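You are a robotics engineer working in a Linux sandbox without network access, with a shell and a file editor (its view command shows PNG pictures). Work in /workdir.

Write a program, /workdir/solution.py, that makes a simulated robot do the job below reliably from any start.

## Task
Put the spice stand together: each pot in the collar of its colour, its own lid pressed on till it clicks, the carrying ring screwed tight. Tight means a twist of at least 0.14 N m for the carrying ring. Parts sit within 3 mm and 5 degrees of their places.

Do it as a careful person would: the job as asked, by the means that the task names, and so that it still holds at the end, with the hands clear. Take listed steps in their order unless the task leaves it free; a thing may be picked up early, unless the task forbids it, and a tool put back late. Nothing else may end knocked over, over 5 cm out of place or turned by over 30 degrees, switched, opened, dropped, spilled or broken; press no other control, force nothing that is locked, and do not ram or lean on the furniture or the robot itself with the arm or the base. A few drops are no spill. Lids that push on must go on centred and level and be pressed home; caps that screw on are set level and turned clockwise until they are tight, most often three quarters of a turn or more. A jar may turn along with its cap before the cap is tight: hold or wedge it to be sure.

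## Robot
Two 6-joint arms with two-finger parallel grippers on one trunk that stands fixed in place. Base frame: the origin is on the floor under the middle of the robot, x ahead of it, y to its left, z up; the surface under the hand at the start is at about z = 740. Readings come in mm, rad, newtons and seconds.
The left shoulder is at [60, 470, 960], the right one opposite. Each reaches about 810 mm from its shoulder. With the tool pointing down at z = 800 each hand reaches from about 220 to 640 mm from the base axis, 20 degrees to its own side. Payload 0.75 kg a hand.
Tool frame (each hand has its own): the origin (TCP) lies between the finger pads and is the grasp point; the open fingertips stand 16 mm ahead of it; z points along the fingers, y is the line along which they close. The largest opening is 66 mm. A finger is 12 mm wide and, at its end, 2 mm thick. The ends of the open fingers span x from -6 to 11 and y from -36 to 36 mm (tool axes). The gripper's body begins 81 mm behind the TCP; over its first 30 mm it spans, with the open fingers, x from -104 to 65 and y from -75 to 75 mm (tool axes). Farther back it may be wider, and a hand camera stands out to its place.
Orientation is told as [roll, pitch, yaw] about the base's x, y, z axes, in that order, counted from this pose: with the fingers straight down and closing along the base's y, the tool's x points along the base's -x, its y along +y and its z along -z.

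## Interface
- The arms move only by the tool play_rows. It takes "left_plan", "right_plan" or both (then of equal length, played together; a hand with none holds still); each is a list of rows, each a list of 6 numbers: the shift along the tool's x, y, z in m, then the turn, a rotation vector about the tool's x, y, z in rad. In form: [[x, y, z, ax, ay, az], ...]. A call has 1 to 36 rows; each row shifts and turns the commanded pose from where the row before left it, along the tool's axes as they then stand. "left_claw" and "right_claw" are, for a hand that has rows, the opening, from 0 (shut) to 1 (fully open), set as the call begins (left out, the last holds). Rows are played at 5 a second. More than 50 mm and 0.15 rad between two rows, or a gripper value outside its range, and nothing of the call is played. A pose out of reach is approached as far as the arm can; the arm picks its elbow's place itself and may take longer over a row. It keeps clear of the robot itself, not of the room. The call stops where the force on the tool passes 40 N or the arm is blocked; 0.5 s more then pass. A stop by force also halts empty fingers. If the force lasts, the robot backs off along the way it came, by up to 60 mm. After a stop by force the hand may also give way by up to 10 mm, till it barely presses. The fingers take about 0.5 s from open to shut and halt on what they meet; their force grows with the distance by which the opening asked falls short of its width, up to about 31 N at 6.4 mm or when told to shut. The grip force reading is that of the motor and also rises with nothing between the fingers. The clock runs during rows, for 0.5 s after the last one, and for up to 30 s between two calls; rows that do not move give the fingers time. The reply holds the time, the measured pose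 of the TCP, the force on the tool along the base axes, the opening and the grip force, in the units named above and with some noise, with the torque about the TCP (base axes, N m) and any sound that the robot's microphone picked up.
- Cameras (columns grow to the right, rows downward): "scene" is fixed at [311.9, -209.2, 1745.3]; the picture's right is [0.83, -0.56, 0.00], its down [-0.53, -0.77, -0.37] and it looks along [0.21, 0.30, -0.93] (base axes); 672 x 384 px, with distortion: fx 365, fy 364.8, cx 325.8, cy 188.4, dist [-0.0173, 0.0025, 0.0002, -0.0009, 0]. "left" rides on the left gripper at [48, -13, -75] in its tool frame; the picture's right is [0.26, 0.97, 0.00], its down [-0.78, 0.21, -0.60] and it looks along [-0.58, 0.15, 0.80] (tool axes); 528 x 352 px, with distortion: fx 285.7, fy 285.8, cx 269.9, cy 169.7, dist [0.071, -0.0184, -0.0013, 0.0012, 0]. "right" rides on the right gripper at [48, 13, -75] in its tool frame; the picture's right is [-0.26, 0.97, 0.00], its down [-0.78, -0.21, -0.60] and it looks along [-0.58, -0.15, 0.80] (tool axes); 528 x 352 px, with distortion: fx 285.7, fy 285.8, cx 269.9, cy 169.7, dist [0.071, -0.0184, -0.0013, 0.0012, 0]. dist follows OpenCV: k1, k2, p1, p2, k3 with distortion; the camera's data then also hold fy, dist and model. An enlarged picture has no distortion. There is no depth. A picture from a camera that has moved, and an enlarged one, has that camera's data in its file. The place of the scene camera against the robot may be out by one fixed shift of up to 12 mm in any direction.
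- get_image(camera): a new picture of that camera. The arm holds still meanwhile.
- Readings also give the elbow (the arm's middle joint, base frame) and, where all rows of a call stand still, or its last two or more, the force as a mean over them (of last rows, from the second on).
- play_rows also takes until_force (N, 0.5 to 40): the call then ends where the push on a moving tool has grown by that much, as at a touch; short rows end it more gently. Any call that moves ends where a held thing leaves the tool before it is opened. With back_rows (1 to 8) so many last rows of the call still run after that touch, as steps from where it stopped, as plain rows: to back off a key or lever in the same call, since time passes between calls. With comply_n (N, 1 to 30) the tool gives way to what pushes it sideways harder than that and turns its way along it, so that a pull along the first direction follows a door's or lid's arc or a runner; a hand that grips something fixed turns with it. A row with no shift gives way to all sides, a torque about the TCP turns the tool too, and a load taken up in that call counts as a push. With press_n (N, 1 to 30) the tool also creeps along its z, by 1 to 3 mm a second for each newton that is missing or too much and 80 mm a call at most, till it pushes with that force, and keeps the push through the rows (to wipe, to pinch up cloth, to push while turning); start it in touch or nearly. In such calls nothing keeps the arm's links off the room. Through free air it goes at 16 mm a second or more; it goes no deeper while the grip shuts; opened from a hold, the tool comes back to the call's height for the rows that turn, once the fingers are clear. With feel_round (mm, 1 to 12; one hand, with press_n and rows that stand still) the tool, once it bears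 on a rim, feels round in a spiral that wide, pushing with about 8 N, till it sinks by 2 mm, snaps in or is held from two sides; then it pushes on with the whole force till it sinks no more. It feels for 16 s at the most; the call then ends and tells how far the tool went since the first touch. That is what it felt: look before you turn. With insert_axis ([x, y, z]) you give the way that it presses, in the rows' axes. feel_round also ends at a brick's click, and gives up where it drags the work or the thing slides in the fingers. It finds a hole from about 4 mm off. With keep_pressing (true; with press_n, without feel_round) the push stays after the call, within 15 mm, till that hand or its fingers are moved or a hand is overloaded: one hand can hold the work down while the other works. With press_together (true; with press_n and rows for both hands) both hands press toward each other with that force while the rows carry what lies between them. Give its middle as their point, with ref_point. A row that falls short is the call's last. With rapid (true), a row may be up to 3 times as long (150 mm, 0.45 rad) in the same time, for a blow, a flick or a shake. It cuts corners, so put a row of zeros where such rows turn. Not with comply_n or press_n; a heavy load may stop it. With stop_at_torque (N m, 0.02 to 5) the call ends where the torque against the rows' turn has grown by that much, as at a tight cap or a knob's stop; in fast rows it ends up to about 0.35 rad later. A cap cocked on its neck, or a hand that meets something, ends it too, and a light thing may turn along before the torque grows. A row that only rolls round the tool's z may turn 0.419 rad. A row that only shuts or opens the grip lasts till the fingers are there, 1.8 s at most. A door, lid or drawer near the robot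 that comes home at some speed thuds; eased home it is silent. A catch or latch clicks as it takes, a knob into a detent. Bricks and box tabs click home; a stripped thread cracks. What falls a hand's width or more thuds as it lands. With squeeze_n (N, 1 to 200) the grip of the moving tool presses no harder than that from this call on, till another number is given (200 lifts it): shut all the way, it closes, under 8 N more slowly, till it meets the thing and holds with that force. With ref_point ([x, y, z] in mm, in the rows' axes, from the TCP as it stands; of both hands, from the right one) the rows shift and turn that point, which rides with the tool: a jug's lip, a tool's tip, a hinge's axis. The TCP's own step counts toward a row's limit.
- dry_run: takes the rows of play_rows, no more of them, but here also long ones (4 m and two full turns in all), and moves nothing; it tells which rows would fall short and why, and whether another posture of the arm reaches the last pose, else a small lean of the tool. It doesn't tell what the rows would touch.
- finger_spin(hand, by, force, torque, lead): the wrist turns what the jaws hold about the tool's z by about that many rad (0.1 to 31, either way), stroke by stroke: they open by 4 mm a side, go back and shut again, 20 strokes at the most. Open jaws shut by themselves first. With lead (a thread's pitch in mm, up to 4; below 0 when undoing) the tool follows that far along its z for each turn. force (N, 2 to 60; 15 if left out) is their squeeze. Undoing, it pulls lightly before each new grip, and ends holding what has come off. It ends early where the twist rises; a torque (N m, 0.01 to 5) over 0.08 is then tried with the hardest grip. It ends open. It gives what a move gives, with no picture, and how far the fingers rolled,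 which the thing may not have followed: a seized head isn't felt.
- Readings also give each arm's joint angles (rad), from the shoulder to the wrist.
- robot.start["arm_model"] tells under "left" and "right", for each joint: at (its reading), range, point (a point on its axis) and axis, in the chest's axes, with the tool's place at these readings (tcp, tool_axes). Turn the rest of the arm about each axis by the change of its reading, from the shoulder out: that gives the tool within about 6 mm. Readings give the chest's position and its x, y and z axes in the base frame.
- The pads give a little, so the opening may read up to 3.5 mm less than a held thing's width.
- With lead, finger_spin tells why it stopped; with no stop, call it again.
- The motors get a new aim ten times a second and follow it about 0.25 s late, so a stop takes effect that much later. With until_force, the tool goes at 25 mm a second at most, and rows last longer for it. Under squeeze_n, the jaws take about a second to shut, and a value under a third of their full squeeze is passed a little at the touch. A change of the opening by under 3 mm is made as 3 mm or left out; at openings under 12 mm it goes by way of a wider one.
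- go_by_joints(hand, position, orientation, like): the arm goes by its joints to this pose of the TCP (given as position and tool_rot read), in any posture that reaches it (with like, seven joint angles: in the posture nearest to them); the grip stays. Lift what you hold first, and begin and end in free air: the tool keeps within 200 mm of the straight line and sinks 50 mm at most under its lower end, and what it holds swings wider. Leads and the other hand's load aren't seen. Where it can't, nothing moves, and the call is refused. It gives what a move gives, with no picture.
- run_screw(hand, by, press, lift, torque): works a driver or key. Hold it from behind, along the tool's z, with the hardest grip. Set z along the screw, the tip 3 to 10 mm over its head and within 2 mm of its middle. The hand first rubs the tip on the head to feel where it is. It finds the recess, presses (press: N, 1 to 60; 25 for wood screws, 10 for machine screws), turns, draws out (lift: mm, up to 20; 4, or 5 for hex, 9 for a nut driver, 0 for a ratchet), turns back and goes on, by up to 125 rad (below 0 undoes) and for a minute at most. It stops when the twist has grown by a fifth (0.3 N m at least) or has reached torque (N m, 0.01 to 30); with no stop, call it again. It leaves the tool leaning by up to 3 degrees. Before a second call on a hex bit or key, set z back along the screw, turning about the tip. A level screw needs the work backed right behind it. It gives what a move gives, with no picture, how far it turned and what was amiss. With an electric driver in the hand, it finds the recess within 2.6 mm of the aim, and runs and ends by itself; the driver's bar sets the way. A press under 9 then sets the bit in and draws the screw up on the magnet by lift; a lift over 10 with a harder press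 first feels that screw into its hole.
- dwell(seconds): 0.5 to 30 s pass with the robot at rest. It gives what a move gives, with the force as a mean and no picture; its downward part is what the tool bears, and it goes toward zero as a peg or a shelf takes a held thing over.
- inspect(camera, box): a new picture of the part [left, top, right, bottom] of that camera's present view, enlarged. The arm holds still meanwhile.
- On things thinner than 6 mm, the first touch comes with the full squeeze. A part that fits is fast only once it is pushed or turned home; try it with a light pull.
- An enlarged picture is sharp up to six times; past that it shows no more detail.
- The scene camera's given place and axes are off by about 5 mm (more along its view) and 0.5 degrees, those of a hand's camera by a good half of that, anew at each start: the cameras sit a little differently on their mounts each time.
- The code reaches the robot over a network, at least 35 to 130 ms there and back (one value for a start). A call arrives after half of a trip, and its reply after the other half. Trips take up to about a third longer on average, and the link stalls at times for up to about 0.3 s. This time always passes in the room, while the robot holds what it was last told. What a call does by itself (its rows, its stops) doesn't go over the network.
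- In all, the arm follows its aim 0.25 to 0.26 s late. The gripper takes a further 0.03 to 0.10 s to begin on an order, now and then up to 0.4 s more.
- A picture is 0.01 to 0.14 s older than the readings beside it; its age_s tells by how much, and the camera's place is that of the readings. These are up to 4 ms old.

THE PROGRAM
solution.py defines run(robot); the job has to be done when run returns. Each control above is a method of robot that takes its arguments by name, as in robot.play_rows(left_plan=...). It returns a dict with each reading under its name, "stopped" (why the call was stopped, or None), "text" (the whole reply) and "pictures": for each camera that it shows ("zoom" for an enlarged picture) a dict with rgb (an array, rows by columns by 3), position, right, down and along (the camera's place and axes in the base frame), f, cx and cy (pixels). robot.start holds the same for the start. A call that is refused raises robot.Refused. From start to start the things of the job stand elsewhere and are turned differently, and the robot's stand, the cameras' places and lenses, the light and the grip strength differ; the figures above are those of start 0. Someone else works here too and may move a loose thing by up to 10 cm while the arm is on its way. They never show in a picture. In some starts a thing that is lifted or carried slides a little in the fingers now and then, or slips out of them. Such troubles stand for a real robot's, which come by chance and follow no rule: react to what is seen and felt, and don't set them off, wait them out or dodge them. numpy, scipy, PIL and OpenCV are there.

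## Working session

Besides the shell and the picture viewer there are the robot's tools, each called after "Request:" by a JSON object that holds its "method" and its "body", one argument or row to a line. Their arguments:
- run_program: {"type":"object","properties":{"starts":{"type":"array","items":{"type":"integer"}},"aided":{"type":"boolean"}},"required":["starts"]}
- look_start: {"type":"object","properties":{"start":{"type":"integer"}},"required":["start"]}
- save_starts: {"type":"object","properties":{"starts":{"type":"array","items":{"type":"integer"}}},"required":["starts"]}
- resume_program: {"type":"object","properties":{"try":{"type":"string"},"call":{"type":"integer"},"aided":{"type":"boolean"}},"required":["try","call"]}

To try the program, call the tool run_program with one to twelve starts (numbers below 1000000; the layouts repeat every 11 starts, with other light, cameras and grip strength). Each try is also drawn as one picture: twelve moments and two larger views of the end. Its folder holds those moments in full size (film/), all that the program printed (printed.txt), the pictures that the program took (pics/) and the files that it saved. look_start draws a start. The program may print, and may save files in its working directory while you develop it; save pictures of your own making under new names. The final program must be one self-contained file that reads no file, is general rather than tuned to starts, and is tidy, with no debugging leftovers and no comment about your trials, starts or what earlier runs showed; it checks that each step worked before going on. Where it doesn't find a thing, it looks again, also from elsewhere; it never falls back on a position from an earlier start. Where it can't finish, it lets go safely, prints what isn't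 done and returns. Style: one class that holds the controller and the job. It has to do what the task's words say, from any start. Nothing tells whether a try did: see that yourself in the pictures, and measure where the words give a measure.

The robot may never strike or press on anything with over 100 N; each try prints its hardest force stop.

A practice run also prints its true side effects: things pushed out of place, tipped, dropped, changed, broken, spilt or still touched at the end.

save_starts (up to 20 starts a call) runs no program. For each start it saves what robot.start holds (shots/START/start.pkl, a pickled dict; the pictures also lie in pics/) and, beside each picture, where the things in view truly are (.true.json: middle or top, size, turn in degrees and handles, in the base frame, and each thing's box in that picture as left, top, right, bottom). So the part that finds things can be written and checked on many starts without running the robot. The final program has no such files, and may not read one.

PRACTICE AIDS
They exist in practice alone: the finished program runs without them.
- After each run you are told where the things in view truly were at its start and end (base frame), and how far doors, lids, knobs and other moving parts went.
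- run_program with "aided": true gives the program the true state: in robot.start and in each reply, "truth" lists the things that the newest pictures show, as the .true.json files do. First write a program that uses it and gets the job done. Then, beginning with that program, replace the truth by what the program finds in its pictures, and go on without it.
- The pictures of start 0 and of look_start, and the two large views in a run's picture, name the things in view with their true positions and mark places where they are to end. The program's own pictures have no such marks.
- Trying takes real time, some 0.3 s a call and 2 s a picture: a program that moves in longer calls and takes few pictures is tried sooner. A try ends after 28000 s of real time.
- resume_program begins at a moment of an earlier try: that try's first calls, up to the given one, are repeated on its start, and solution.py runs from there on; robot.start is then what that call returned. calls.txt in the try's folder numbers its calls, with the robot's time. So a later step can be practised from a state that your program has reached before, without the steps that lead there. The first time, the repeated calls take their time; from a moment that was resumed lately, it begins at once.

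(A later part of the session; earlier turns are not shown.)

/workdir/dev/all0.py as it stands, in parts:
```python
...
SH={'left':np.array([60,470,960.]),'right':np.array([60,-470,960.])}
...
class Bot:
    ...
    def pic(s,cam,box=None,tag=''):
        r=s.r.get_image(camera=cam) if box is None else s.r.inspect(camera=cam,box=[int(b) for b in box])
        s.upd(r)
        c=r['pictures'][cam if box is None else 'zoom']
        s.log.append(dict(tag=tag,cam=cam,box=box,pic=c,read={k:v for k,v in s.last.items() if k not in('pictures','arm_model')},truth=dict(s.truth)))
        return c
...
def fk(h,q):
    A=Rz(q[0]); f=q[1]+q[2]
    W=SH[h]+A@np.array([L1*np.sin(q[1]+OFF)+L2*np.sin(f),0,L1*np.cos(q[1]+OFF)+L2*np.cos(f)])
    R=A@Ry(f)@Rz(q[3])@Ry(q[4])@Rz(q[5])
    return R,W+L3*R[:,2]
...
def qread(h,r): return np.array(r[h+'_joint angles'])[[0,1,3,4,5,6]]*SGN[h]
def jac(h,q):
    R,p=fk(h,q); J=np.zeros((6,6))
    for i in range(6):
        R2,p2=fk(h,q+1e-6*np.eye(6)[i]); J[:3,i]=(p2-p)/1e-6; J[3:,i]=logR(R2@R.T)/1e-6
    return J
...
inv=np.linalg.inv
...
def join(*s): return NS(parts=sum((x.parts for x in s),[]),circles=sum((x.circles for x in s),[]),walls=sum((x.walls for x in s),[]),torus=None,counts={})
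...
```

Request:
{"method": "run_program", "body": {
  "starts": [4,15],
  "aided": true
}}

```text
start 4: the program ran to its end; ended at 122 s after 100 calls; force stops 0; side effects: none; picture: runs/011_start4/film.png
truly, at the start (base frame, mm): round spice stand middle [560.0, 25.0, 766.0], turned -90.0 degrees; red spice pot middle [588.0, 205.0, 769.0], turned 55.0 degrees; green spice pot middle [690.0, 214.0, 769.0], turned -137.0 degrees; blue spice pot middle [530.0, -207.0, 769.0], turned 93.0 degrees; white spice pot middle [600.0, 297.0, 769.0], turned 139.0 degrees; red pot lid middle [430.0, 181.0, 764.0], turned 148.0 degrees; green pot lid middle [487.0, -288.0, 764.0], turned -24.0 degrees; blue pot lid middle [437.0, 281.0, 764.0], turned 49.0 degrees; white pot lid middle [439.0, -178.0, 764.0], turned 57.0 degrees; carrying ring middle [614.0, -292.0, 759.0], turned 154.0 degrees; grey felt board middle [560.0, 25.0, 750.0], turned -90.0 degrees
truly, at the end (base frame, mm): round spice stand middle [560.0, 25.0, 766.0], turned -90.0 degrees; red spice pot middle [588.0, 205.0, 769.0], turned 55.0 degrees; green spice pot middle [690.0, 214.0, 769.0], turned -137.0 degrees; blue spice pot middle [530.0, -207.0, 769.0], turned 93.0 degrees; white spice pot middle [600.0, 297.0, 769.0], turned 139.0 degrees; red pot lid middle [430.0, 181.0, 764.0], turned 148.0 degrees; green pot lid middle [487.0, -288.0, 764.0], turned -24.0 degrees; blue pot lid middle [437.0, 281.0, 764.0], turned 49.0 degrees; white pot lid middle [439.0, -178.0, 764.0], turned 57.0 degrees; carrying ring middle [614.0, -292.0, 759.0], turned 154.0 degrees; grey felt board middle [560.0, 25.0, 750.0], turned -90.0 degrees; leaflet middle [835.0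, 25.0, 873.0], turned -90.0 degrees
.0, 0.0, 1.0]]
      dwell [ 3.6  -7.56  0.1  -5.71 -4.47  4.06]
left 3.7 None [  3.46 -40.79   3.95   3.48   0.61  -1.33] [ -1.9   -1.1  -13.34]
      dwell [  3.46 -38.79   3.95   3.48   0.61  -1.33]
left 3.4 None [ -2.67  -5.62 -13.64  -2.41  -1.41   3.46] [-1.09  5.23 -8.18]
      dwell [ -2.67  -5.62 -13.64  -2.41  -1.41   3.46]
left 2.7 None [  2.33 -47.97   4.92   2.71  -6.56  -2.71] [ -4.01   0.39 -24.19]
      dwell [  2.33 -45.97   3.92   2.71  -6.56  -2.71]
left 2.7 None [  3.5  -43.72  -0.16  -4.23   3.77   7.  ] [ -3.72   0.6  -19.06]
      dwell [  3.5  -41.72  -0.16  -4.23   1.77   7.  ]
left 1.4 None [ -3.32  -4.98 -16.26  -4.14   5.78   0.77] [-1.45  4.42 -8.12]
      dwell [ -3.32  -5.98 -13.26  -3.14   4.78  -0.23]
left 2.6 None [ -3.09 -45.82   5.77   9.78  -8.66  -5.75] [ -1.46   3.43 -19.35]
      dwell [ -3.09 -43.82   1.77   2.78  -4.66  -3.75]
right 1.7 None [  3.46  -2.88 -11.14  -5.92  -6.6    3.35] [-3.33 -4.46 -4.96]
time: 68.6
left_position: [361.3, 470.1, 970.9]
left_tool_rot: [0.005, 0.024, 0.0]
left_wrist_force: [7.3, -0.2, -0.2]
left_moment: [0.05, -0.11, 0.05]
left_grip_width: 65.9
left_gripper_force: 0.1
left_joint angles: [0.003, -0.126, 0.0, 2.018, -0.005, 1.276, 0.005]
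left_elbow: [81.9, 469.9, 1265.1]
right_position: [403.2, -173.8, 910.7]
right_tool_rot: [-0.122, -0.171, 0.789]
right_wrist_force: [-5.0, -3.8, 1.1]
right_moment: [-0.06, 0.16, -0.03]
right_grip_width: 65.9
right_gripper_force: 0.0
right_joint angles: [0.764, 0.298, 0.0, 1.695, -0.141, 0.981, 0.054]
right_elbow: [164.9, -369.9, 1229.1]
chest position: [0.1, 0.1, 959.9]
chest axes: [[1.0, 0.0, 0.0], [0.0, 1.0, 0.0], [0.0, 0.0, 1.0]]
      dwell [ 3.46 -4.88 -9.14 -5.92 -4.6   3.35]
right 1.5 None [ -1.    -4.58 -13.1   -4.67   4.85   9.9 ] [-3.63  0.97 -6.51]
      dwell [-1.   -8.58 -8.1  -4.67 -0.15  6.9 ]
right 1.5 None [ 2.25 -9.92 -7.23  1.39 -0.23  9.05] [-1.43 -2.72 -7.49]
      dwell [  2.25 -11.92  -5.23   1.39  -0.23   3.05]
right 2.0 None [  2.38 -42.64   2.91  -1.17  -1.37   7.74] [ -0.99  -2.85 -15.4 ]
      dwell [  2.38 -40.64   1.91  -1.17  -1.37   5.74]
right 1.4 None [ -1.97  -5.47  -9.36   1.82 -10.82  -0.62] [-4.75 -2.86 -6.24]
      dwell [-1.97 -5.47 -7.36 -2.18 -7.82 -0.62]
right 1.4 None [  1.09 -42.56   4.81   2.05   3.72  -9.96] [  0.66  -1.67 -16.02]
      dwell [  1.09 -37.56  -2.19   1.05   2.72   1.04]
right 1.8 None [ 2.39 -8.81 -7.77 -4.87 -0.31  9.59] [-1.58 -2.52 -5.78]
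      dwell [ 2.39 -8.81 -3.77 -3.87 -1.31  7.59]

start 15: the program ran to its end; ended at 120 s after 100 calls; force stops 0; side effects: none; picture: runs/011_start15/film.png
truly, at the start (base frame, mm): round spice stand middle [560.0, 25.0, 766.0], turned -90.0 degrees; red spice pot middle [588.0, 205.0, 769.0], turned 55.0 degrees; green spice pot middle [690.0, 214.0, 769.0], turned -137.0 degrees; blue spice pot middle [530.0, -207.0, 769.0], turned 93.0 degrees; white spice pot middle [600.0, 297.0, 769.0], turned 139.0 degrees; red pot lid middle [430.0, 181.0, 764.0], turned 148.0 degrees; green pot lid middle [487.0, -288.0, 764.0], turned -24.0 degrees; blue pot lid middle [437.0, 281.0, 764.0], turned 49.0 degrees; white pot lid middle [439.0, -178.0, 764.0], turned 57.0 degrees; carrying ring middle [614.0, -292.0, 759.0], turned 154.0 degrees; grey felt board middle [560.0, 25.0, 750.0], turned -90.0 degrees
truly, at the end (base frame, mm): round spice stand middle [560.0, 25.0, 766.0], turned -90.0 degrees; red spice pot middle [588.0, 205.0, 769.0], turned 55.0 degrees; green spice pot middle [690.0, 214.0, 769.0], turned -137.0 degrees; blue spice pot middle [530.0, -207.0, 769.0], turned 93.0 degrees; white spice pot middle [600.0, 297.0, 769.0], turned 139.0 degrees; red pot lid middle [430.0, 181.0, 764.0], turned 148.0 degrees; green pot lid middle [487.0, -288.0, 764.0], turned -24.0 degrees; blue pot lid middle [437.0, 281.0, 764.0], turned 49.0 degrees; white pot lid middle [439.0, -178.0, 764.0], turned 57.0 degrees; carrying ring middle [614.0, -292.0, 759.0], turned 154.0 degrees; grey felt board middle [560.0, 25.0, 750.0], turned -90.0 degrees; leaflet middle [835.0, 25.0, 873.0], turned -90.0 degrees
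     dwell [ 3.6  -5.56  0.1  -5.71 -0.47  3.06]
left 3.6 None [  3.46 -38.79   1.95   5.48   3.61  -9.33] [ -2.4   -1.2  -13.24]
      dwell [  3.46 -36.79   0.95   5.48   3.61  -9.33]
left 3.3 None [-2.67 -7.62 -7.64 -2.41 -8.41  3.46] [-0.39  5.03 -8.18]
      dwell [-2.67 -8.62 -6.64 -2.41 -8.41  3.46]
left 2.7 None [  2.33 -47.97   4.92  -2.29  -8.56  -4.71] [ -3.91   0.59 -24.59]
      dwell [  2.33 -45.97   4.92  -0.29  -8.56  -2.71]
left 2.7 None [  4.5  -43.72   2.84  -8.23   1.77   8.  ] [ -3.12   0.4  -18.56]
      dwell [  4.5  -43.72   2.84  -8.23   1.77   8.  ]
left 1.5 None [ -1.32  -5.98 -13.26 -13.14   2.78   7.77] [-1.45  4.62 -7.82]
      dwell [ -0.32  -7.98  -7.26 -13.14   2.78   7.77]
left 2.6 None [ -5.09 -45.82   1.77   7.78  -1.66  -7.75] [ -1.06   3.33 -19.75]
      dwell [ -5.09 -43.82   1.77   5.78  -1.66  -5.75]
right 1.6 None [  3.46  -2.88 -12.14  -3.92  -2.6    3.35] [-3.13 -4.36 -4.96]
time: 67.8
left_position: [359.7, 469.6, 971.4]
left_tool_rot: [0.003, 0.028, -0.004]
left_wrist_force: [3.6, -1.0, -1.1]
left_moment: [0.02, -0.13, -0.01]
left_grip_width: 66.0
left_gripper_force: 0.0
left_joint angles: [0.003, -0.127, 0.0, 2.018, -0.003, 1.281, 0.0]
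left_elbow: [80.9, 469.8, 1265.4]
right_position: [403.4, -173.7, 910.7]
right_tool_rot: [-0.124, -0.173, 0.791]
right_wrist_force: [-5.1, -4.7, -0.2]
right_moment: [-0.11, 0.15, -0.01]
right_grip_width: 66.0
right_gripper_force: 0.1
right_joint angles: [0.764, 0.298, 0.0, 1.696, -0.143, 0.977, 0.054]
right_elbow: [165.1, -370.2, 1228.9]
chest position: [0.1, -0.1, 960.1]
chest axes: [[1.0, 0.0, 0.0], [0.0, 1.0, 0.0], [0.0, 0.0, 1.0]]
      dwell [  1.46  -4.88 -11.14  -1.92  -1.6    3.35]
right 1.5 None [ -3.    -3.58 -18.1   -1.67   8.85   4.9 ] [-4.13  0.77 -6.61]
      dwell [ -1.    -4.58 -15.1   -1.67   8.85   4.9 ]
right 1.4 None [  2.25  -6.92 -14.23   1.39   6.77  10.05] [-1.33 -2.92 -7.49]
      dwell [ 2.25 -9.92 -7.23 -0.61  2.77  9.05]
right 2.0 None [  2.38 -40.64   2.91  -1.17  -3.37   3.74] [ -1.59  -2.85 -15.5 ]
      dwell [  2.38 -40.64   1.91  -1.17  -3.37   1.74]
right 1.3 None [ -1.97  -5.47  -7.36   1.82 -14.82  -2.62] [-5.45 -2.56 -6.74]
      dwell [ -1.97  -5.47  -5.36  -0.18 -12.82  -0.62]
right 1.3 None [  3.09 -42.56   4.81   1.05   2.72  -2.96] [  0.36  -1.47 -16.12]
      dwell [  3.09 -42.56   3.81   1.05   0.72   1.04]
right 1.8 None [  2.39  -5.81 -12.77  -3.87   5.69   7.59] [-1.48 -2.72 -5.68]
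      dwell [ 2.39 -6.81 -9.77 -3.87  3.69  7.59]
```

```bash
cd /workdir; cat > /tmp/a.py <<'E'
import sys,glob; sys.path.insert(0,'/workdir/dev')
from all0 import *
np.set_printoptions(precision=3)
for f in sorted(glob.glob('runs/011*/log.pkl')):
    L=pickle.load(open(f,'rb'))
    for h in SH:
        X=[];Y=[];G=[]
        for hh,c,r in L:
            if hh!=h: continue
            q=qread(h,r); J=jac(h,q); J[:3]/=1000
            tau=J.T@np.r_[r[h+'_wrist_force'],r[h+'_moment']]
            X.append(c-q);Y.append(tau); G.append(J[2])
        X=np.array(X);Y=np.array(Y);G=np.array(G)
        o=[]
        for i in range(6):
            A=np.column_stack([X[:,i],np.ones(len(X))]); k=np.linalg.lstsq(A,Y[:,i],rcond=None)[0]; o.append([k[0],k[1],np.std(A@k-Y[:,i]),X[:,i].min(),X[:,i].max()])
        print(f,h); print(np.array(o).T)
E
python3 /tmp/a.py; cat dev/e4.py | head -40
```

```text
runs/011_start15/log.pkl left
[[ -24.022  -41.501 -160.198  -13.242  -33.866    0.723]
 [   0.061   -0.877   -0.928    0.008   -0.408    0.006]
 [   0.349    0.641    0.959    0.147    0.821    0.034]
 [  -0.005   -0.046   -0.015   -0.013   -0.009   -0.009]
 [   0.005   -0.003    0.006    0.007    0.004    0.008]]
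runs/011_start15/log.pkl right
[[ -44.683  -23.913 -192.544   -6.832   50.422   -2.215]
 [   0.016   -0.091   -0.657    0.032    0.271    0.005]
 [   0.228    0.643    0.956    0.109    0.945    0.034]
 [  -0.004   -0.059   -0.016   -0.008   -0.013   -0.004]
 [   0.003   -0.003    0.004    0.006    0.009    0.011]]
runs/011_start4/log.pkl left
[[ -35.355  -34.072 -174.428   -4.797  -11.311   -3.489]
 [  -0.061   -0.477   -0.887    0.046   -0.191    0.007]
 [   0.339    0.709    0.956    0.14     0.938    0.03 ]
 [  -0.005   -0.046   -0.017   -0.006   -0.007   -0.008]
 [   0.005   -0.006    0.004    0.008    0.006    0.007]]
runs/011_start4/log.pkl right
[[ -72.977   -0.583 -242.52    -7.826  -98.096   -1.268]
 [  -0.062    0.254   -0.753    0.001    0.125    0.006]
 [   0.295    0.631    1.388    0.092    1.187    0.029]
 [  -0.004   -0.05    -0.011   -0.007   -0.008   -0.004]
 [   0.003   -0.004    0.002    0.004    0.004    0.008]]
def run(robot):
    b=Bot(robot); T=dict(b.truth)
    CAM={'left':(np.array([48,-13,-75.]),np.array([-0.58,0.15,0.80])),'right':(np.array([48,13,-75.]),np.array([-0.58,-0.15,0.80]))}
    def look(h,name,tilt,dist,half,az=None,dz=0,daz=0,side=0,lift=0.25):
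        c=np.array(T[name]['centre'])+[0,0,dz]
        a=(azim(h,c) if az is None else az)+np.radians(daz)
        R=toolR(a,np.radians(tilt))
        d=CAM[h][1]+lift*np.array([0.78,0,0.6]); d[1]=side; d/=np.linalg.norm(d)
        p=c-R@(CAM[h][0]+dist*d)
        q=ik(h,R,p); q2=ik(h,R,np.array([p[0],p[1],max(p[2],880)]))
        if q is None or q2 is None or min(q[4],q2[4])<0.15: print('skip',name,tilt,q); return
        b.go(h,b.cmd[h][0],b.cmd[h][1]+[0,0,max(0,880-b.cmd[h][1][2])]);goq(b,h,ik(h,R,np.array([p[0],p[1],max(p[2],880)]))); goq(b,h,ik(h,R,p),still=2)
        c0=dict(position=b.pose(h)[1]+b.pose(h)[0]@CAM[h][0])
        c0=b.pic(h,tag='full'); b.pic(h,zbox(c0,c,half),tag=name); b.save()
    for t,d in ((0,170),(25,170),(30,200)): look('left','white spice pot',t,d,45,daz=0,lift=0.1)
    for t,d,az in ((-10,140,0),(20,150,0),(40,150,-70),(45,170,-70)): look('left','blue pot lid',t,d,40,lift=0.15 if t<45 else 0,daz=az)
    for t,d,az in ((0,260,0),(20,260,20),(40,280,-10)): look('left','round spice stand',t,d,110,daz=az,lift=0.1)
    for t,d,az in ((30,180,0),(40,170,20)): look('left','round spice stand',t,d,45,daz=az,lift=0.1)
    b.go('left',b.cmd['left'][0],b.cmd['left'][1]+[-50,200,150])
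    for t,d,az in ((-20,170,0),(0,170,-30),(30,180,-40),(30,180,40)): look('right','carrying ring',t,d,62,daz=az,lift=0.15)
    b.go('right',toolR(0,0),[300,-400,950])
    c0=robot.start['pictures']['scene']
    for n,half in (('round spice stand',105),('carrying ring',65),('white spice pot',65),('blue pot lid',65)):
        b.pic('scene',zbox(c0,T[n]['centre'],half),tag=n)
    b.save()
```

```bash
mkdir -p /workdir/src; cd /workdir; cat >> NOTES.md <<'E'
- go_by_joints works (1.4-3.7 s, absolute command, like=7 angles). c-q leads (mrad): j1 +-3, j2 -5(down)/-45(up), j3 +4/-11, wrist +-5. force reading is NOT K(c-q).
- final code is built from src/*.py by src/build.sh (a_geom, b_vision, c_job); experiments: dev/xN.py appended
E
cat > src/a_geom.py <<'E'
"""Puts the spice stand together: pots into their collars, lids pressed on, carrying ring screwed tight.

Things are found by fitting their outlines to camera pictures. Every fit also feeds a Kalman filter
that learns how far the arms and cameras truly lie from their readings. Lengths are in mm, angles in rad.
"""
from itertools import product
from types import SimpleNamespace

import cv2
import numpy as np
from numpy.lib.stride_tricks import sliding_window_view
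from numpy.linalg import inv, norm
from scipy.ndimage import gaussian_filter1d

DEG = np.pi / 180
UP = np.array([0.0, 0.0, 1.0])
ORIGIN = np.zeros(3)


# ---------------------------------------------------------------- rigid motions

def unit(v):
    return v / np.maximum(norm(v, axis=-1, keepdims=True), 1e-12)


def wrap(angle):
    return (angle + np.pi) % (2 * np.pi) - np.pi


def shift(x=0.0, y=0.0, z=0.0):
    pose = np.eye(4)
    pose[:3, 3] = x, y, z
    return pose


def turn(x=0.0, y=0.0, z=0.0):
    """The pose that turns by the rotation vector (x, y, z)."""
    pose = np.eye(4)
    pose[:3, :3] = cv2.Rodrigues(np.array([x, y, z], float))[0]
    return pose


def rotation_vector(pose):
    m = pose[:3, :3]
    axis = np.array([m[2, 1] - m[1, 2], m[0, 2] - m[2, 0], m[1, 0] - m[0, 1]]) / 2
    sine, cosine = norm(axis), (np.trace(m) - 1) / 2
    if cosine < -0.99:
        return cv2.Rodrigues(np.ascontiguousarray(m))[0].ravel()
    return axis * np.arctan2(sine, cosine) / max(sine, 1e-12)


def carry(pose, points):
    return np.asarray(points, float) @ pose[:3, :3].T + pose[:3, 3]


def nudge(pose, step, pivot=ORIGIN):
    """Shifts a pose by step[:3] and turns it by step[3:] about its own point `pivot`."""
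    at = carry(pose, pivot)
    return shift(*(at + step[:3])) @ turn(*step[3:]) @ shift(*-at) @ pose


def difference(goal, pose, pivot=ORIGIN):
    """The step with which nudge() takes `pose` to `goal`."""
    return np.r_[carry(goal, pivot) - carry(pose, pivot), rotation_vector(goal @ inv(pose))]


def tilt_of(pose):
    return np.arccos(np.clip(pose[2, 2], -1, 1))


def levelled(pose, pivot=ORIGIN):
    """The nearest pose whose z axis points straight up."""
    return nudge(pose, np.r_[ORIGIN, unit(np.cross(pose[:3, 2], UP)) * tilt_of(pose)], pivot)


def heading(vector):
    return np.arctan2(vector[1], vector[0])


# ---------------------------------------------------------------- the arms

HANDS = ("left", "right")
SHOULDER = {"left": np.array([60.0, 470.0, 960.0]), "right": np.array([60.0, -470.0, 960.0])}
JOINT_SIGN = {"left": np.array([-1, 1, 1, -1, 1, -1.0]), "right": np.ones(6)}
UPPER_ARM, FOREARM, WRIST_TO_TCP, ELBOW_CRANK = 305.94, 300.0, 200.0, 0.1974
JOINT_LOW = np.array([-2.6, -1.2, 0.5, -2.3, 0.25, -2.98])
JOINT_HIGH = np.array([2.6, 1.19, 2.7, 2.3, 2.1, 2.98])
FINGERS_DOWN = np.diag([-1.0, 1.0, -1.0, 1.0])
FULL_OPENING, FINGERTIP = 66.0, np.array([2.5, 0.0, 16.0])


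def joint_frames(hand, q):
    """The frame after each joint; the last one is the tool's."""
    links = (shift(*SHOULDER[hand]) @ turn(z=q[0]), turn(y=q[1] + ELBOW_CRANK),
             shift(z=UPPER_ARM) @ turn(y=q[2] - ELBOW_CRANK), turn(z=q[3]),
             shift(z=FOREARM) @ turn(y=q[4]), shift(z=WRIST_TO_TCP) @ turn(z=q[5]))
    frames = [links[0]]
    for link in links[1:]:
        frames.append(frames[-1] @ link)
    return frames


def forward(hand, q):
    return joint_frames(hand, q)[-1]


def jacobian(hand, q, point):
    """How a point that rides on the hand shifts and turns with each joint."""
    frames = joint_frames(hand, q)
    axes = np.array([frame[:3, k] for frame, k in zip(frames, (2, 1, 1, 2, 1, 2))])
    levers = point - np.array([frame[:3, 3] for frame in frames])
    return np.vstack([np.cross(axes, levers).T, axes.T])


def inverse(hand, tool):
    """Joint angles with the elbow up and the wrist bent down, or None beyond the arm's length."""
    wrist = tool[:3, 3] - WRIST_TO_TCP * tool[:3, 2] - SHOULDER[hand]
    cosine = (wrist @ wrist - UPPER_ARM ** 2 - FOREARM ** 2) / (2 * UPPER_ARM * FOREARM)
    if abs(cosine) > 1:
        return None
    bend, swing = np.arccos(cosine), heading(wrist)
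    lean = np.arctan2(np.hypot(*wrist[:2]), wrist[2])
    lean -= np.arctan2(FOREARM * np.sin(bend), UPPER_ARM + FOREARM * cosine)
    m = turn(y=-lean - bend) @ turn(z=-swing) @ tool
    return np.array([swing, lean - ELBOW_CRANK, bend + ELBOW_CRANK,
                     heading(m[:3, 2]), tilt_of(m), np.arctan2(m[2, 1], -m[2, 0])])


def pose_from_reading(position, rpy):
    return shift(*position) @ turn(z=rpy[2]) @ turn(y=rpy[1]) @ turn(x=rpy[0]) @ FINGERS_DOWN


def rpy_of(tool):
    m = tool @ FINGERS_DOWN
    return [float(np.arctan2(m[2, 1], m[2, 2])), float(-np.arcsin(m[2, 0])), float(heading(m[:3, 0]))]


def finger_corners(opening):
    """The corners of both fingers in the tool frame."""
    half = opening / 2
    one = [(x, half + y, z) for z, xs, ys in ((16, (-2.4, 7.3), (0, 2.8)), (-14, (-13, 13.5), (2.9, 16)),
                                              (-58, (-31, 31), (4, 30))) for x in xs for y in ys]
    return [np.array(one) * (1, side, 1) for side in (1, -1)]


E
cat > src/b_vision.py <<'E'
# ---------------------------------------------------------------- outlines of the parts

def lathe(profile, smooth=(), bands=(), at=(0, 0)):
    """A turned part from its (radius, height) profile; `smooth` lists the corners that show no edge."""
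    segments = list(zip(profile[:-1], profile[1:]))
    rims = [corner for i, corner in enumerate(profile) if corner[0] > 0 and i not in smooth] + list(bands)
    return SimpleNamespace(faces=[(at, a, b) for a, b in segments], circles=[(at, r, z) for r, z in rims],
                           walls=[(at, a, b) for a, b in segments if b[1] > a[1]], lines=[], torus=None)


def circle(radius, z, count=12, at=(0, 0)):
    angles = np.arange(count) * 2 * np.pi / count
    return np.column_stack([at[0] + radius * np.cos(angles), at[1] + radius * np.sin(angles), np.full(count, z)])


def part(name, pieces, height, hull, **more):
    fields = {key: sum((getattr(piece, key) for piece in pieces), []) for key in ("faces", "circles", "walls", "lines")}
    middle = np.array([0, 0, height / 2])
    return SimpleNamespace(**{"torus": None, **fields, **more}, name=name, height=height, middle=middle, hull=hull,
                           size=norm(hull - middle, axis=1).max())


COLOURS = ("red", "green", "blue", "white")
COLLARS = [56 * np.array([np.cos(a), np.sin(a)]) for a in np.array([45, -45, -135, 135]) * DEG]
COLLAR_FLOOR, COLLAR_TOP, BOSS_TOP = 5.5, 17.6, 20.0
LID_SEAT = 32.3
POT = part("pot", [lathe([(0, 0), (24, 0), (24, 37.8), (22, 37.8), (22, 3), (0, 3)], (4,),
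                         [(24.05, 14.6), (24.05, 32.8)])],
           38, np.vstack([circle(24, 0), circle(24, 38)]), paint=circle(24.2, 25, 36))
LID = part("lid", [lathe([(0, 0), (19, 0), (21.5, 5.5), (24.5, 5.5), (24.5, 7.7), (21.8, 7.7), (4.5, 13), (7.6, 17),
                          (7.6, 25), (4, 29), (0, 29)], (2, 6, 7))],
           29, np.vstack([circle(19, 0), circle(24.5, 7), circle(7, 29, 6)]), paint=circle(16, 11, 36))
RING = part("ring", [lathe([(0, 0.01), (4, 0), (13, 0), (13, 4), (8, 10), (5, 18), (4.5, 52), (7.5, 57), (3, 62)], (5, 6, 8))],
            99, np.vstack([circle(13, 0), circle(13, 4), carry(shift(z=79) @ turn(x=90 * DEG), circle(20.5, 4)),
                           carry(shift(z=79) @ turn(x=90 * DEG), circle(20.5, -4))]), torus=(79, 16.5, 4))
STAND = part("stand", [lathe([(0, 0), (91, 0), (91, 5.5), (0, 5.5)]),
                       lathe([(15.8, 5.5), (13, 10.5), (13, BOSS_TOP), (3, BOSS_TOP), (3, 30.5), (2, 32), (0, 32)], (1,))]
             + [lathe([(27.6, 5.5), (27.6, COLLAR_TOP), (25.6, COLLAR_TOP), (25.6, COLLAR_FLOOR), (0, COLLAR_FLOOR)], at=at)
                for at in COLLARS],
             32, np.vstack([circle(91, 0, 24), circle(84, COLLAR_TOP, 24), [(0, 0, 32)]]))


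def finger_shape(opening):
    """The three edges of each finger that the hand's own camera sees against the room."""
    y = opening / 2 - 0.1
    edges = (((-1.4, y, 16), (6.3, y, 16)), ((-2.9, y + 0.15, 14.5), (-13, y + 2.95, -14)),
             ((7.5, y + 3.2, 15), (11.3, y + 11.5, -4)))
    lines = [np.array(edge) * (1, side, 1) for edge in edges for side in (1, -1)]
    return SimpleNamespace(faces=[], circles=[], walls=[], lines=lines, torus=None, middle=ORIGIN)


def self_hidden(shape, points, eye):
    """Which points of a shape its own faces hide from the eye (all in the shape's frame)."""
    if not shape.faces:
        return np.zeros(len(points), bool)
    cx, cy, r1, z1, r2, z2 = np.array([(*at, *a, *b) for at, a, b in shape.faces], float).T[:, :, None]
    dx, dy, dz = unit(eye - points).T
    x, y, z = points[:, 0] - cx, points[:, 1] - cy, points[:, 2]
    with np.errstate(all="ignore"):
        t = (z1 - z) / dz
        radius = np.hypot(x + t * dx, y + t * dy)
        hit = (z1 == z2) & (t > 0.5) & (radius > np.minimum(r1, r2)) & (radius < np.maximum(r1, r2))
        slope = (r2 - r1) / (z2 - z1)
        radius = r1 + slope * (z - z1)
        a, b = dx * dx + dy * dy - (slope * dz) ** 2, x * dx + y * dy - radius * slope * dz
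        root = np.sqrt(b * b - a * (x * x + y * y - radius * radius))
        for t in ((root - b) / a, (-root - b) / a):
            hit |= (t > 0.5) & (z + t * dz > np.minimum(z1, z2)) & (z + t * dz < np.maximum(z1, z2))
    return hit.any(axis=0)


def outline(shape, eye, gap):
    """Points about `gap` apart on the edges and silhouettes that show from the eye, and their tangents."""
    points, tangents, lines = [], [], list(shape.lines)
    for at, radius, z in shape.circles:
        count = max(8, int(2 * np.pi * radius / gap))
        points.append(circle(radius, z, count, at))
        tangents.append(np.cross(UP, circle(1, 0, count)))
    for at, (r1, z1), (r2, z2) in shape.walls:
        cosine = (r1 + (r2 - r1) / (z2 - z1) * (eye[2] - z1)) / max(norm(eye[:2] - at), 1e-6)
        for side in (1, -1) if abs(cosine) < 1 else ():
            out = turn(z=heading(eye[:2] - at) + side * np.arccos(cosine))[:3, 0]
            lines.append(((*at, z1) + (r1 + 0.05) * out, (*at, z2) + (r2 + 0.05) * out))
    for a, b in lines:
        count = max(2, int(norm(b - a) / gap))
        points.append(a + (np.arange(count)[:, None] + 0.5) / count * (b - a))
        tangents.append(np.tile(unit(b - a), (count, 1)))
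    if shape.torus:
        z, radius, tube = shape.torus
        angles = np.linspace(-2.6, 2.6, int(5.2 * radius / gap))
        core = np.column_stack([radius * np.sin(angles), 0 * angles, z + radius * np.cos(angles)])
        along = np.column_stack([np.cos(angles), 0 * angles, -np.sin(angles)])
        points += [core + side * tube * unit(np.cross(along, eye - core)) for side in (1, -1)]
        tangents += [along, along]
    points, tangents = np.vstack(points), np.vstack(tangents)
    shown = ~self_hidden(shape, points, eye)
    return points[shown], tangents[shown]


# ---------------------------------------------------------------- fitting outlines to pictures
# `seen` is always a shape's pose in the frame of the view's camera.

DIRECTIONS = 12


def make_view(camera, picture):
    """An undistorted picture with its camera's told pose; `covers` will hold what stands in front."""
    rgb = picture["rgb"]
    f, cx, cy = picture["f"], picture["cx"], picture["cy"]
    if picture.get("dist") is not None:
        lens, ideal = (np.array([[f, 0, cx], [0, fy, cy], [0, 0, 1]]) for fy in (picture.get("fy", f), f))
        rgb = cv2.undistort(rgb, lens, np.array(picture["dist"], float), None, ideal)
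    u, _, v = np.linalg.svd(np.column_stack([picture["right"], picture["down"], picture["along"]]))
    told = shift(*picture["position"])
    told[:3, :3] = u @ v
    tones = np.log(cv2.GaussianBlur(rgb.astype(np.float32), (0, 0), 0.6) + 30)
    return SimpleNamespace(camera=camera, told=told, f=f, centre=np.array([cx, cy]), rgb=rgb, tones=tones,
                           size=np.array(rgb.shape[1::-1]), covers=[], maps={})


def project(view, points):
    return view.f * points[..., :2] / np.maximum(points[..., 2:], 1.0) + view.centre


def sample(image, pixels):
    x, y = (np.atleast_2d(pixels[..., k]).astype(np.float32) for k in (0, 1))
    return cv2.remap(image, x, y, cv2.INTER_LINEAR, borderMode=cv2.BORDER_REPLICATE)


def in_plain_sight(view, points):
    """Which points (camera frame) lie inside the picture and behind none of the view's covers."""
    pixels = project(view, points)
    clear = (pixels > 4).all(axis=1) & (pixels < view.size - 5).all(axis=1) & (points[:, 2] > 10)
    for corners, distance in view.covers:
        hull = cv2.convexHull(project(view, corners).astype(np.float32))[:, 0]
        sides = unit(np.roll(hull, -1, axis=0) - hull)
        depth = (pixels[:, None, 1] - hull[:, 1]) * sides[:, 0] - (pixels[:, None, 0] - hull[:, 0]) * sides[:, 1]
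        clear &= (depth.min(axis=1) < -1.5 * view.f / norm(corners.mean(axis=0))) | (norm(points, axis=1) < distance)
    return clear


def visible_outline(view, shape, seen, gap):
    points, tangents = outline(shape, inv(seen)[:3, 3], gap)
    clear = in_plain_sight(view, carry(seen, points))
    return points[clear], tangents[clear]


def edges_in_picture(view, seen, points, tangents):
    """Pixels of outline points and the unit normals of the outline there."""
    pixels = project(view, carry(seen, points))
    along = unit(project(view, carry(seen, points + 0.1 * tangents)) - pixels)
    return pixels, np.column_stack([-along[:, 1], along[:, 0]])


def direction_bins(normals):
    return np.rint(np.arctan2(normals[:, 1], normals[:, 0]) / np.pi * DIRECTIONS).astype(int) % DIRECTIONS


def edge_maps(view, scale):
    """For each edge direction a map, from 0 to 1, of where the rescaled picture has such an edge."""
    if scale not in view.maps:
        tones = cv2.resize(view.tones, None, fx=scale, fy=scale,
                           interpolation=cv2.INTER_AREA if scale < 1 else cv2.INTER_LINEAR)
        gx, gy = (cv2.Sobel(tones, cv2.CV_32F, dx, 1 - dx, scale=1 / 8) for dx in (1, 0))
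        xx, xy, yy = (gx * gx).sum(axis=2), (gx * gy).sum(axis=2), (gy * gy).sum(axis=2)
        energy, maps = xx + yy, []
        for angle in np.arange(DIRECTIONS) * np.pi / DIRECTIONS:
            c, s = float(np.cos(angle)), float(np.sin(angle))
            agreement = (c * c * xx + 2 * c * s * xy + s * s * yy) / (energy + 1e-9)
            maps.append(cv2.GaussianBlur(agreement ** 4 * energy / (energy + 0.05 ** 2), (0, 0), 0.7))
        view.maps[scale] = np.array(maps)
    return view.maps[scale]


def slide(view, shape, guesses, reach, grain):
    """Slides each guess up to `reach` mm across the picture in steps of `grain` mm; best matches first."""
    scale = round(carry(guesses[0], shape.middle)[2] / view.f / grain, 2)
    span = int(reach / grain)
    maps, pad = edge_maps(view, scale), 2 * span + 1
    windows = sliding_window_view(np.pad(maps, ((0, 0), (pad, pad), (pad, pad))), (pad, pad), (1, 2))
    matches, eye = [], None
    for seen in guesses:
        if eye is None or norm(unit(inv(seen)[:3, 3]) - eye) > 0.12:
            eye = unit(inv(seen)[:3, 3])
            points, tangents = visible_outline(view, shape, seen, shape.size / 11)
        if len(points) < 20:
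            continue
        pixels, normals = edges_in_picture(view, seen, points, tangents)
        x, y = np.rint(((pixels + 0.5) * scale - 0.5).clip(0, np.array(maps.shape[:0:-1]))).astype(int).T + pad - span
        scores = windows[direction_bins(normals), y, x].mean(axis=0)
        row, column = np.unravel_index(scores.argmax(), scores.shape)
        middle = carry(seen, shape.middle)
        pixel = project(view, middle) + np.array([column - span, row - span]) / scale
        ray = unit(np.r_[(pixel - view.centre) / view.f, 1])
        matches.append((scores.max(), turn(*np.cross(unit(middle), ray)) @ seen))
    return [seen for _, seen in sorted(matches, key=lambda match: -match[0])]


def nearest_edges(view, pixels, normals, width):
    """Distance along each normal to the likeliest edge within about `width` pixels, and its strength."""
    steps = np.arange(-2.5 * width - 2, 2.5 * width + 2.01, 0.5)
    grid = pixels[:, None] + steps[None, :, None] * normals[:, None]
    along = normals[:, None, ::-1] * (1, -1)
    profile = sum(sample(view.tones, grid + k * along) for k in (-1.5, 0, 1.5)) / 3
    slope = 2 * norm(gaussian_filter1d(profile, 1.2, axis=1, order=1), axis=2)
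    peaks = np.zeros(slope.shape, bool)
    peaks[:, 1:-1] = (slope[:, 1:-1] >= slope[:, :-2]) & (slope[:, 1:-1] > slope[:, 2:])
    best = (peaks * slope / (slope + 0.08) * np.exp(-steps ** 2 / (2 * width ** 2))).argmax(axis=1)
    best, rows = best.clip(1, len(steps) - 2), np.arange(len(pixels))
    before, at, after = (slope[rows, best + k] for k in (-1, 0, 1))
    distance = steps[best] + 0.25 * np.clip((before - after) / np.minimum(before - 2 * at + after, -1e-9), -1, 1)
    return distance, peaks[rows, best] * at ** 2 / (at ** 2 + 0.06 ** 2)


def refine(view, shape, seen, turn_doubt=0.1, widths=(3, 2, 2, 1.5, 1, 1, 1), gap=2.0):
    """Pulls the outline onto the picture's edges. The score is the share of it that lies on an edge."""
    start, prior = seen, np.diag([1e-3] * 3 + [turn_doubt ** -2] * 3)
    for index, width in enumerate(widths):
        if index % 3 == 0:
            points, tangents = visible_outline(view, shape, seen, gap)
        if len(points) < 25:
            return SimpleNamespace(seen=seen, score=0.0)
        pixels, normals = edges_in_picture(view, seen, points, tangents)
        distance, strength = nearest_edges(view, pixels, normals, width)
        placed = carry(seen, points)
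        slopes = np.column_stack([normals, -(normals * placed[:, :2]).sum(axis=1) / placed[:, 2]]) * view.f / placed[:, 2:]
        slopes = np.hstack([slopes, np.cross(placed - carry(seen, shape.middle), slopes)])
        step, pull = np.zeros(6), prior @ difference(start, seen, shape.middle)
        for _ in range(4):
            weights = strength / (1 + ((distance - slopes @ step) / (0.5 * width)) ** 2)
            information = slopes.T @ (slopes * weights[:, None])
            step = np.linalg.solve(information + prior, slopes.T @ (weights * distance) + pull)
        seen = nudge(seen, step, shape.middle)
    score = float(np.mean(strength * np.exp(-(distance - slopes @ step) ** 2 / 2)))
    return SimpleNamespace(seen=seen, score=score, information=information / 6)


def variations(shape, seen, depths=(0,), tips=(0,), rolls=(0,)):
    """The pose moved along the line of sight, tipped toward the camera and rolled about that line."""
    ray = unit(carry(seen, shape.middle))
    across = unit(np.cross(ray, seen[:3, 2] + 1e-3))
    return [nudge(seen, np.r_[ray * depth, across * tip + ray * roll], shape.middle)
            for tip, roll, depth in product(tips, rolls, depths)]


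def fit_fingers(view, seen, opening):
    """Finds the hand's own fingers, which tell where the camera truly sits on the hand."""
    shape, maps = finger_shape(opening), edge_maps(view, 0.5)
    points, tangents = visible_outline(view, shape, seen, 1.5)
    bins = direction_bins(edges_in_picture(view, seen, points, tangents)[1])
    moves = np.array(list(product(np.arange(-7, 7.1, 0.5), np.arange(-7, 7.1, 0.5), np.arange(-9, 9.1, 1.0))))
    pixels = np.rint(project(view, carry(seen, points) + moves[:, None]) * 0.5).astype(int)
    x, y = pixels.clip(0, np.array(maps.shape[:0:-1]) - 1).transpose(2, 0, 1)
    best = moves[maps[bins, y, x].mean(axis=1).argmax()]
    return refine(view, shape, shift(*best) @ seen, 0.002, (4, 3, 3, 2, 2, 1.5, 1.5), 1.0)


E
cat > src/c_ctrl.py <<'E'
# ---------------------------------------------------------------- the controller and the job

TABLE_Z, BOARD_Z = 740.0, 750.0


class SpiceStandJob:
    def __init__(self, robot):
        self.robot, self.reading = robot, robot.start
        self.lens = {camera: make_view(camera, picture) for camera, picture in robot.start["pictures"].items()}
        self.told_mount = {hand: inv(self.told_tool(hand)) @ self.lens[hand].told for hand in HANDS}
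        self.aim = {hand: self.joints(hand) for hand in HANDS}
        self.way = {hand: np.ones(6) for hand in HANDS}
        self.lead = {hand: np.array([[-3, -43, -9, -3, -3, -3], [3, -6, 3, 3, 3, 3]]) / 1000 for hand in HANDS}
        self.held, self.things, self.sounds = {}, [], ""
        self.spread = np.zeros((0, 0))
        self.offsets = {hand: self.unknown(np.array([1, 1.5, 1.5, 3, 3, 1]) * DEG, angles=np.zeros(6)) for hand in HANDS}
        self.base = {hand: self.unknown([4, 4, 2] + [0.1 * DEG] * 3) for hand in HANDS}
        self.mount = {hand: self.unknown([3] * 3 + [0.35 * DEG] * 3) for hand in HANDS}
        self.mount["scene"] = self.unknown([9] * 3 + [0.5 * DEG] * 3)
        self.last_looked = {hand: self.joints(hand) for hand in HANDS}

    # ------------------------------------------------------------ where things truly are

    def unknown(self, doubt, **fields):
        """Adds six unknowns to the filter: the errors of a pose, or of an arm's joint readings."""
        first = len(self.spread)
        self.spread = np.pad(self.spread, (0, 6))
        entry = SimpleNamespace(**{"pose": np.eye(4), "pivot": ORIGIN, "angles": None, **fields}, rows=slice(first, first + 6))
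        self.unknowns = getattr(self, "unknowns", []) + [entry]
        self.doubt(entry, doubt)
        return entry

    def doubt(self, entry, doubt):
        self.spread[entry.rows, :] = self.spread[:, entry.rows] = 0
        self.loosen(entry, doubt)

    def loosen(self, entry, doubt):
        self.spread[entry.rows, entry.rows] += np.diag(np.square(doubt))

    def add_thing(self, shape, colour, pose):
        thing = self.unknown(np.zeros(6), shape=shape, colour=colour, pivot=shape.middle,
                             name=f"{colour} {shape.name}" if colour else shape.name)
        self.suppose(thing, pose)
        self.things.append(thing)
        return thing

    def suppose(self, thing, pose):
        """Starts a thing's pose afresh; one that is nearly upright is taken to stand level."""
        level = tilt_of(pose) < 3.5 * DEG
        thing.pose = levelled(pose, thing.pivot) if level else pose
        self.doubt(thing, [40, 40, 8] + [0.2 * DEG if level else 0.3] * 2 + [0.3])

    def joints(self, hand):
        return np.delete(self.reading[hand + "_joint angles"], 2) * JOINT_SIGN[hand]

    def told_tool(self, hand):
        return pose_from_reading(self.reading[hand + "_position"], self.reading[hand + "_tool_rot"])

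    def corrected(self, hand, told):
        q = self.joints(hand)
        return self.base[hand].pose @ forward(hand, q + self.offsets[hand].angles) @ inv(forward(hand, q)) @ told

    def tool(self, hand):
        return self.corrected(hand, self.told_tool(hand))

    def camera_pose(self, view):
        told = view.told if view.camera == "scene" else self.corrected(view.camera, view.told)
        return told @ self.mount[view.camera].pose

    def camera_on_hand(self, hand):
        return self.told_mount[hand] @ self.mount[hand].pose

    def solve(self, hand, tool):
        """The joint readings at which the tool truly has this pose, or None."""
        q = inverse(hand, inv(self.base[hand].pose) @ tool)
        return None if q is None else q - self.offsets[hand].angles

    def filter_update(self, residual, information):
        """An iterated Kalman step; residual() gives the misfit and its slopes against the unknowns."""
        total = np.zeros(len(self.spread))
        for _ in range(3):
            misfit, blocks = residual()
            slopes = np.zeros((6, len(total)))
            for entry, block in blocks:
                slopes[:, entry.rows] = block
            gain = self.spread @ slopes.T @ information @ inv(np.eye(6) + slopes @ self.spread @ slopes.T @ information)
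            step = -gain @ (misfit - slopes @ total) - total
            total += step
            for entry in self.unknowns:
                if entry.angles is None:
                    entry.pose = nudge(entry.pose, step[entry.rows], entry.pivot)
                else:
                    entry.angles = entry.angles + step[entry.rows]
        self.spread = self.spread - gain @ slopes @ self.spread
        self.spread = (self.spread + self.spread.T) / 2

    def learn(self, view, thing, fit):
        """Takes in a sighting of a resting thing."""
        hand, mount = view.camera, self.mount[view.camera]
        if hand in HANDS:
            travel = min(1.0, np.sqrt(norm(self.joints(hand) - self.last_looked[hand])))
            self.loosen(self.base[hand], travel * np.array([0.5] * 3 + [0] * 3))
            self.loosen(self.offsets[hand], travel * np.array([0.02, 0.05, 0.05, 0.08, 0.08, 0.03]) * DEG)
            self.last_looked[hand] = self.joints(hand)

        def lever(arm):
            return np.block([[np.eye(3), np.cross(arm, np.eye(3))], [np.zeros((3, 3)), np.eye(3)]])

        def residual():
            camera = self.camera_pose(view)
            point, axes = carry(camera @ fit.seen, thing.pivot), np.kron(np.eye(2), camera[:3, :3])
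            blocks = [(thing, -np.eye(6)), (mount, axes @ lever(carry(fit.seen, thing.pivot)))]
            if hand in HANDS:
                blocks += [(self.base[hand], lever(point)),
                           (self.offsets[hand], jacobian(hand, self.joints(hand) + self.offsets[hand].angles, point))]
            return difference(camera @ fit.seen, thing.pose, thing.pivot), blocks

        distance, ray = norm(carry(fit.seen, thing.pivot)), unit(carry(fit.seen, thing.pivot))
        floor = np.diag([0.15 ** 2] * 3 + [(0.25 / thing.shape.size) ** 2] * 3)
        floor[:3, :3] += np.outer(ray, ray) * (0.2 * distance / thing.shape.size) ** 2
        information = fit.information @ inv(np.eye(6) + floor @ fit.information)
        axes = np.kron(np.eye(2), self.camera_pose(view)[:3, :3])
        self.filter_update(residual, axes @ information @ axes.T)

    def learn_mount(self, hand, fit):
        mount, point = self.mount[hand], carry(fit.seen, FINGERTIP)

        def residual():
            block = np.zeros((6, 6))
            block[:3] = np.hstack([np.eye(3), np.cross(point, np.eye(3))])
            misfit = carry(mount.pose, point) - carry(inv(self.told_mount[hand]), FINGERTIP)
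            return np.r_[misfit, ORIGIN], [(mount, block)]

        self.filter_update(residual, np.diag([0.3 ** -2, 0.3 ** -2, 0.6 ** -2, 0, 0, 0]))

    # ------------------------------------------------------------ moving

    def call(self, control, **arguments):
        reply = getattr(self.robot, control)(**arguments)
        if "left_position" in reply:
            self.reading = reply
        self.sounds += reply["text"]
        return reply

    def play(self, hand, rows, opening=None, **options):
        """Plays rows, in several calls if need be; False if the arm was stopped."""
        if opening is not None:
            options[hand + "_claw"] = float(np.clip(opening / FULL_OPENING, 0, 1))
        for first in range(0, len(rows), 36):
            reply = self.call("play_rows", **{hand + "_plan": np.array(rows[first:first + 36], float).tolist()}, **options)
            if reply["stopped"] or "out of reach" in reply["text"]:
                self.aim[hand] = self.joints(hand)
                return False
        return True

    def wait(self, hand, rows=3, **options):
        return self.play(hand, np.zeros((rows, 6)), **options)

    def drive(self, hand, aims, pace=35.0, rest=2, **options):
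        """Takes the motors' aim through these joint angles at `pace` mm a row or less."""
        rows = []
        for start, end in zip([self.aim[hand]] + aims[:-1], aims):
            step = difference(forward(hand, end), forward(hand, start))
            count = int(max(norm(step[:3]) / pace, norm(step[3:]) / 0.11, np.abs(end - start).max() / 0.2)) + 1
            poses = [forward(hand, start + (end - start) * k / count) for k in range(count + 1)]
            moves = [inv(a) @ b for a, b in zip(poses[:-1], poses[1:])]
            rows += [np.r_[move[:3, 3] / 1000, rotation_vector(move)] for move in moves]
        self.aim[hand] = aims[-1]
        return self.play(hand, rows + [np.zeros(6)] * rest, **options)

    def leading(self, hand, q):
        """The aim that brings the joints to q against their friction, given the way each is going."""
        return q + np.where(self.way[hand] > 0, self.lead[hand][1], self.lead[hand][0])

    def follow(self, hand, path, free=True, **options):
        """Moves through joint angles; a move through free air also updates the leads."""
        before, aims = self.joints(hand), []
        turned, last = np.zeros(6, bool), before
        for q in path:
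            way = np.where(np.abs(q - last) > 0.0007, np.sign(q - last), self.way[hand])
            turned |= way != self.way[hand]
            slack = way != self.way[hand]
            self.way[hand] = way
            if slack[1:3].any() and np.abs(q - last).max() > 0.02:
                aims.append(self.leading(hand, last))
            aims.append(self.leading(hand, q))
            last = q
        done = self.drive(hand, aims, **options)
        if done and free:
            self.learn_leads(hand, last, turned & (np.abs(last - before).max() < 0.1))
        return done

    def learn_leads(self, hand, wanted, one_sided):
        error, lead = np.clip(wanted - self.joints(hand), -0.015, 0.015), self.lead[hand]
        for side, way in enumerate((-1, 1)):
            lead[side] += error * np.where(self.way[hand] == way, 1, np.where(one_sided, 0.3, 1))
        overlap = np.maximum(lead[0] - lead[1], 0) / 2
        lead += np.outer([-1, 1], overlap)

    def jump(self, hand, q):
        """Goes to joint angles by the joints, through free air."""
        self.way[hand] = np.where(q >= self.joints(hand), 1.0, -1.0)
        aim = self.leading(hand, q)
        pose = forward(hand, aim)
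        reply = self.call("go_by_joints", hand=hand, position=pose[:3, 3].tolist(), orientation=rpy_of(pose),
                          like=np.insert(aim * JOINT_SIGN[hand], 2, 0).tolist())
        self.aim[hand] = self.joints(hand) if reply["stopped"] else aim
        return not reply["stopped"] and self.wait(hand, 2)

    def glide(self, hand, goal, **options):
        """Moves the tool in a straight line."""
        start = self.tool(hand)
        step = difference(goal, start)
        count = int(max(norm(step[:3]) / 20, norm(step[3:]) / 0.1)) + 1
        path = [self.solve(hand, nudge(start, step * (k + 1) / count)) for k in range(count)]
        path = np.unwrap([self.joints(hand)] + [q for q in path if q is not None], axis=0)[1:]
        return len(path) > 0 and self.follow(hand, list(path), **options)

    def settle(self, hand, goal, within=0.5, height=2.0, point=FINGERTIP):
        """Brings a point of the tool right over its goal. The last millimetres are left to the lightest joints."""
        for _ in range(8):
            tool = self.tool(hand)
            miss = difference(goal, tool, point)
            if abs(miss[2]) > height or norm(miss[:2]) > 4 or norm(miss[3:]) > 1.5 * DEG:
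                self.glide(hand, goal)
            elif norm(miss[:2]) > within:
                q, light = self.joints(hand), [0, 3, 4, 5]
                weights = np.array([4, 4, 0, 100, 100, 100])
                slopes = jacobian(hand, q + self.offsets[hand].angles, carry(tool, point))[:, light]
                q[light] += np.linalg.lstsq(np.vstack([slopes * weights[:, None], 150 * np.eye(4)]),
                                            np.r_[miss * weights, np.zeros(4)], rcond=None)[0]
                self.follow(hand, [q])
            else:
                return True
        return norm(difference(goal, self.tool(hand), point)[:2]) < 2 * within

    def opening(self, hand):
        return self.reading[hand + "_grip_width"]

    # ------------------------------------------------------------ looking

    def view(self, camera, box=None):
        if box is None:
            return make_view(camera, self.call("get_image", camera=camera)["pictures"][camera])
        return make_view(camera, self.call("inspect", camera=camera, box=[int(side) for side in box])["pictures"]["zoom"])

    def view_of(self, camera, point, radius):
        """An enlarged picture round a point, or None if the point lies outside the camera's view."""
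        lens = self.lens[camera]
        pose = self.camera_pose(lens) if camera == "scene" else self.tool(camera) @ self.camera_on_hand(camera)
        local = carry(inv(pose), point)
        pixel = project(lens, local)
        if local[2] < 30 or (pixel < -20).any() or (pixel > lens.size + 20).any():
            return None
        half = lens.size / 2 * np.clip(2 * radius * lens.f * norm(local) / local[2] ** 2 / lens.size[1], 1 / 6, 1)
        pixel = np.clip(pixel, half, lens.size - half)
        return self.view(camera, np.r_[pixel - half, pixel + half])

    def cover(self, view, thing):
        """Notes what may stand between the camera and this thing."""
        hand, to_camera = view.camera, inv(self.camera_pose(view))
        view.covers = []
        if hand in HANDS:
            to_hand = inv(self.camera_on_hand(hand))
            view.covers = [(carry(to_hand, corners), 0) for corners in finger_corners(self.opening(hand))]
        for other in self.things:
            holder = next((h for h, grip in self.held.items() if grip.thing is other), None)
            pose = self.tool(holder) @ self.held[holder].pose if holder else other.pose
            corners = carry(to_camera @ pose, other.shape.hull)
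            if other is not thing and other.shape is not STAND and corners[:, 2].min() > 10:
                view.covers.append((corners, norm(corners.mean(axis=0))))

    def sight(self, camera, thing, reach=20.0, tip=0.0):
        """Looks for a resting thing within `reach` of where it is thought to be, and learns from it."""
        shape = thing.shape
        view = self.view_of(camera, carry(thing.pose, thing.pivot), shape.size + reach)
        if view is None:
            return False
        self.cover(view, thing)
        tips = (0, -tip, tip) if tip else (0,)
        guesses = variations(shape, inv(self.camera_pose(view)) @ thing.pose,
                             np.linspace(-0.6, 0.6, 2 * int(reach / 12) + 1) * reach * (reach >= 12), tips, tips)
        fits = [refine(view, shape, seen) for seen in slide(view, shape, guesses, reach, 1.5 if shape is STAND else 1.0)[:3]]
        fit = max(fits, key=lambda fit: fit.score, default=None)
        self.trace(view, thing, fit)
        if fit is None or fit.score < 0.45:
            return False
        self.learn(view, thing, fit)
        return True

    def sight_held(self, hand):
        """Finds how the held thing sits in the fingers."""
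        grip, to_camera = self.held[hand], inv(self.camera_on_hand(hand))
        shape = grip.thing.shape
        view = self.view(hand)
        view.covers = [(carry(to_camera, corners), 0) for corners in finger_corners(self.opening(hand))]
        guesses = [to_camera @ nudge(grip.pose, np.array([x, 0, z, 0, tip, 0]), shape.middle)
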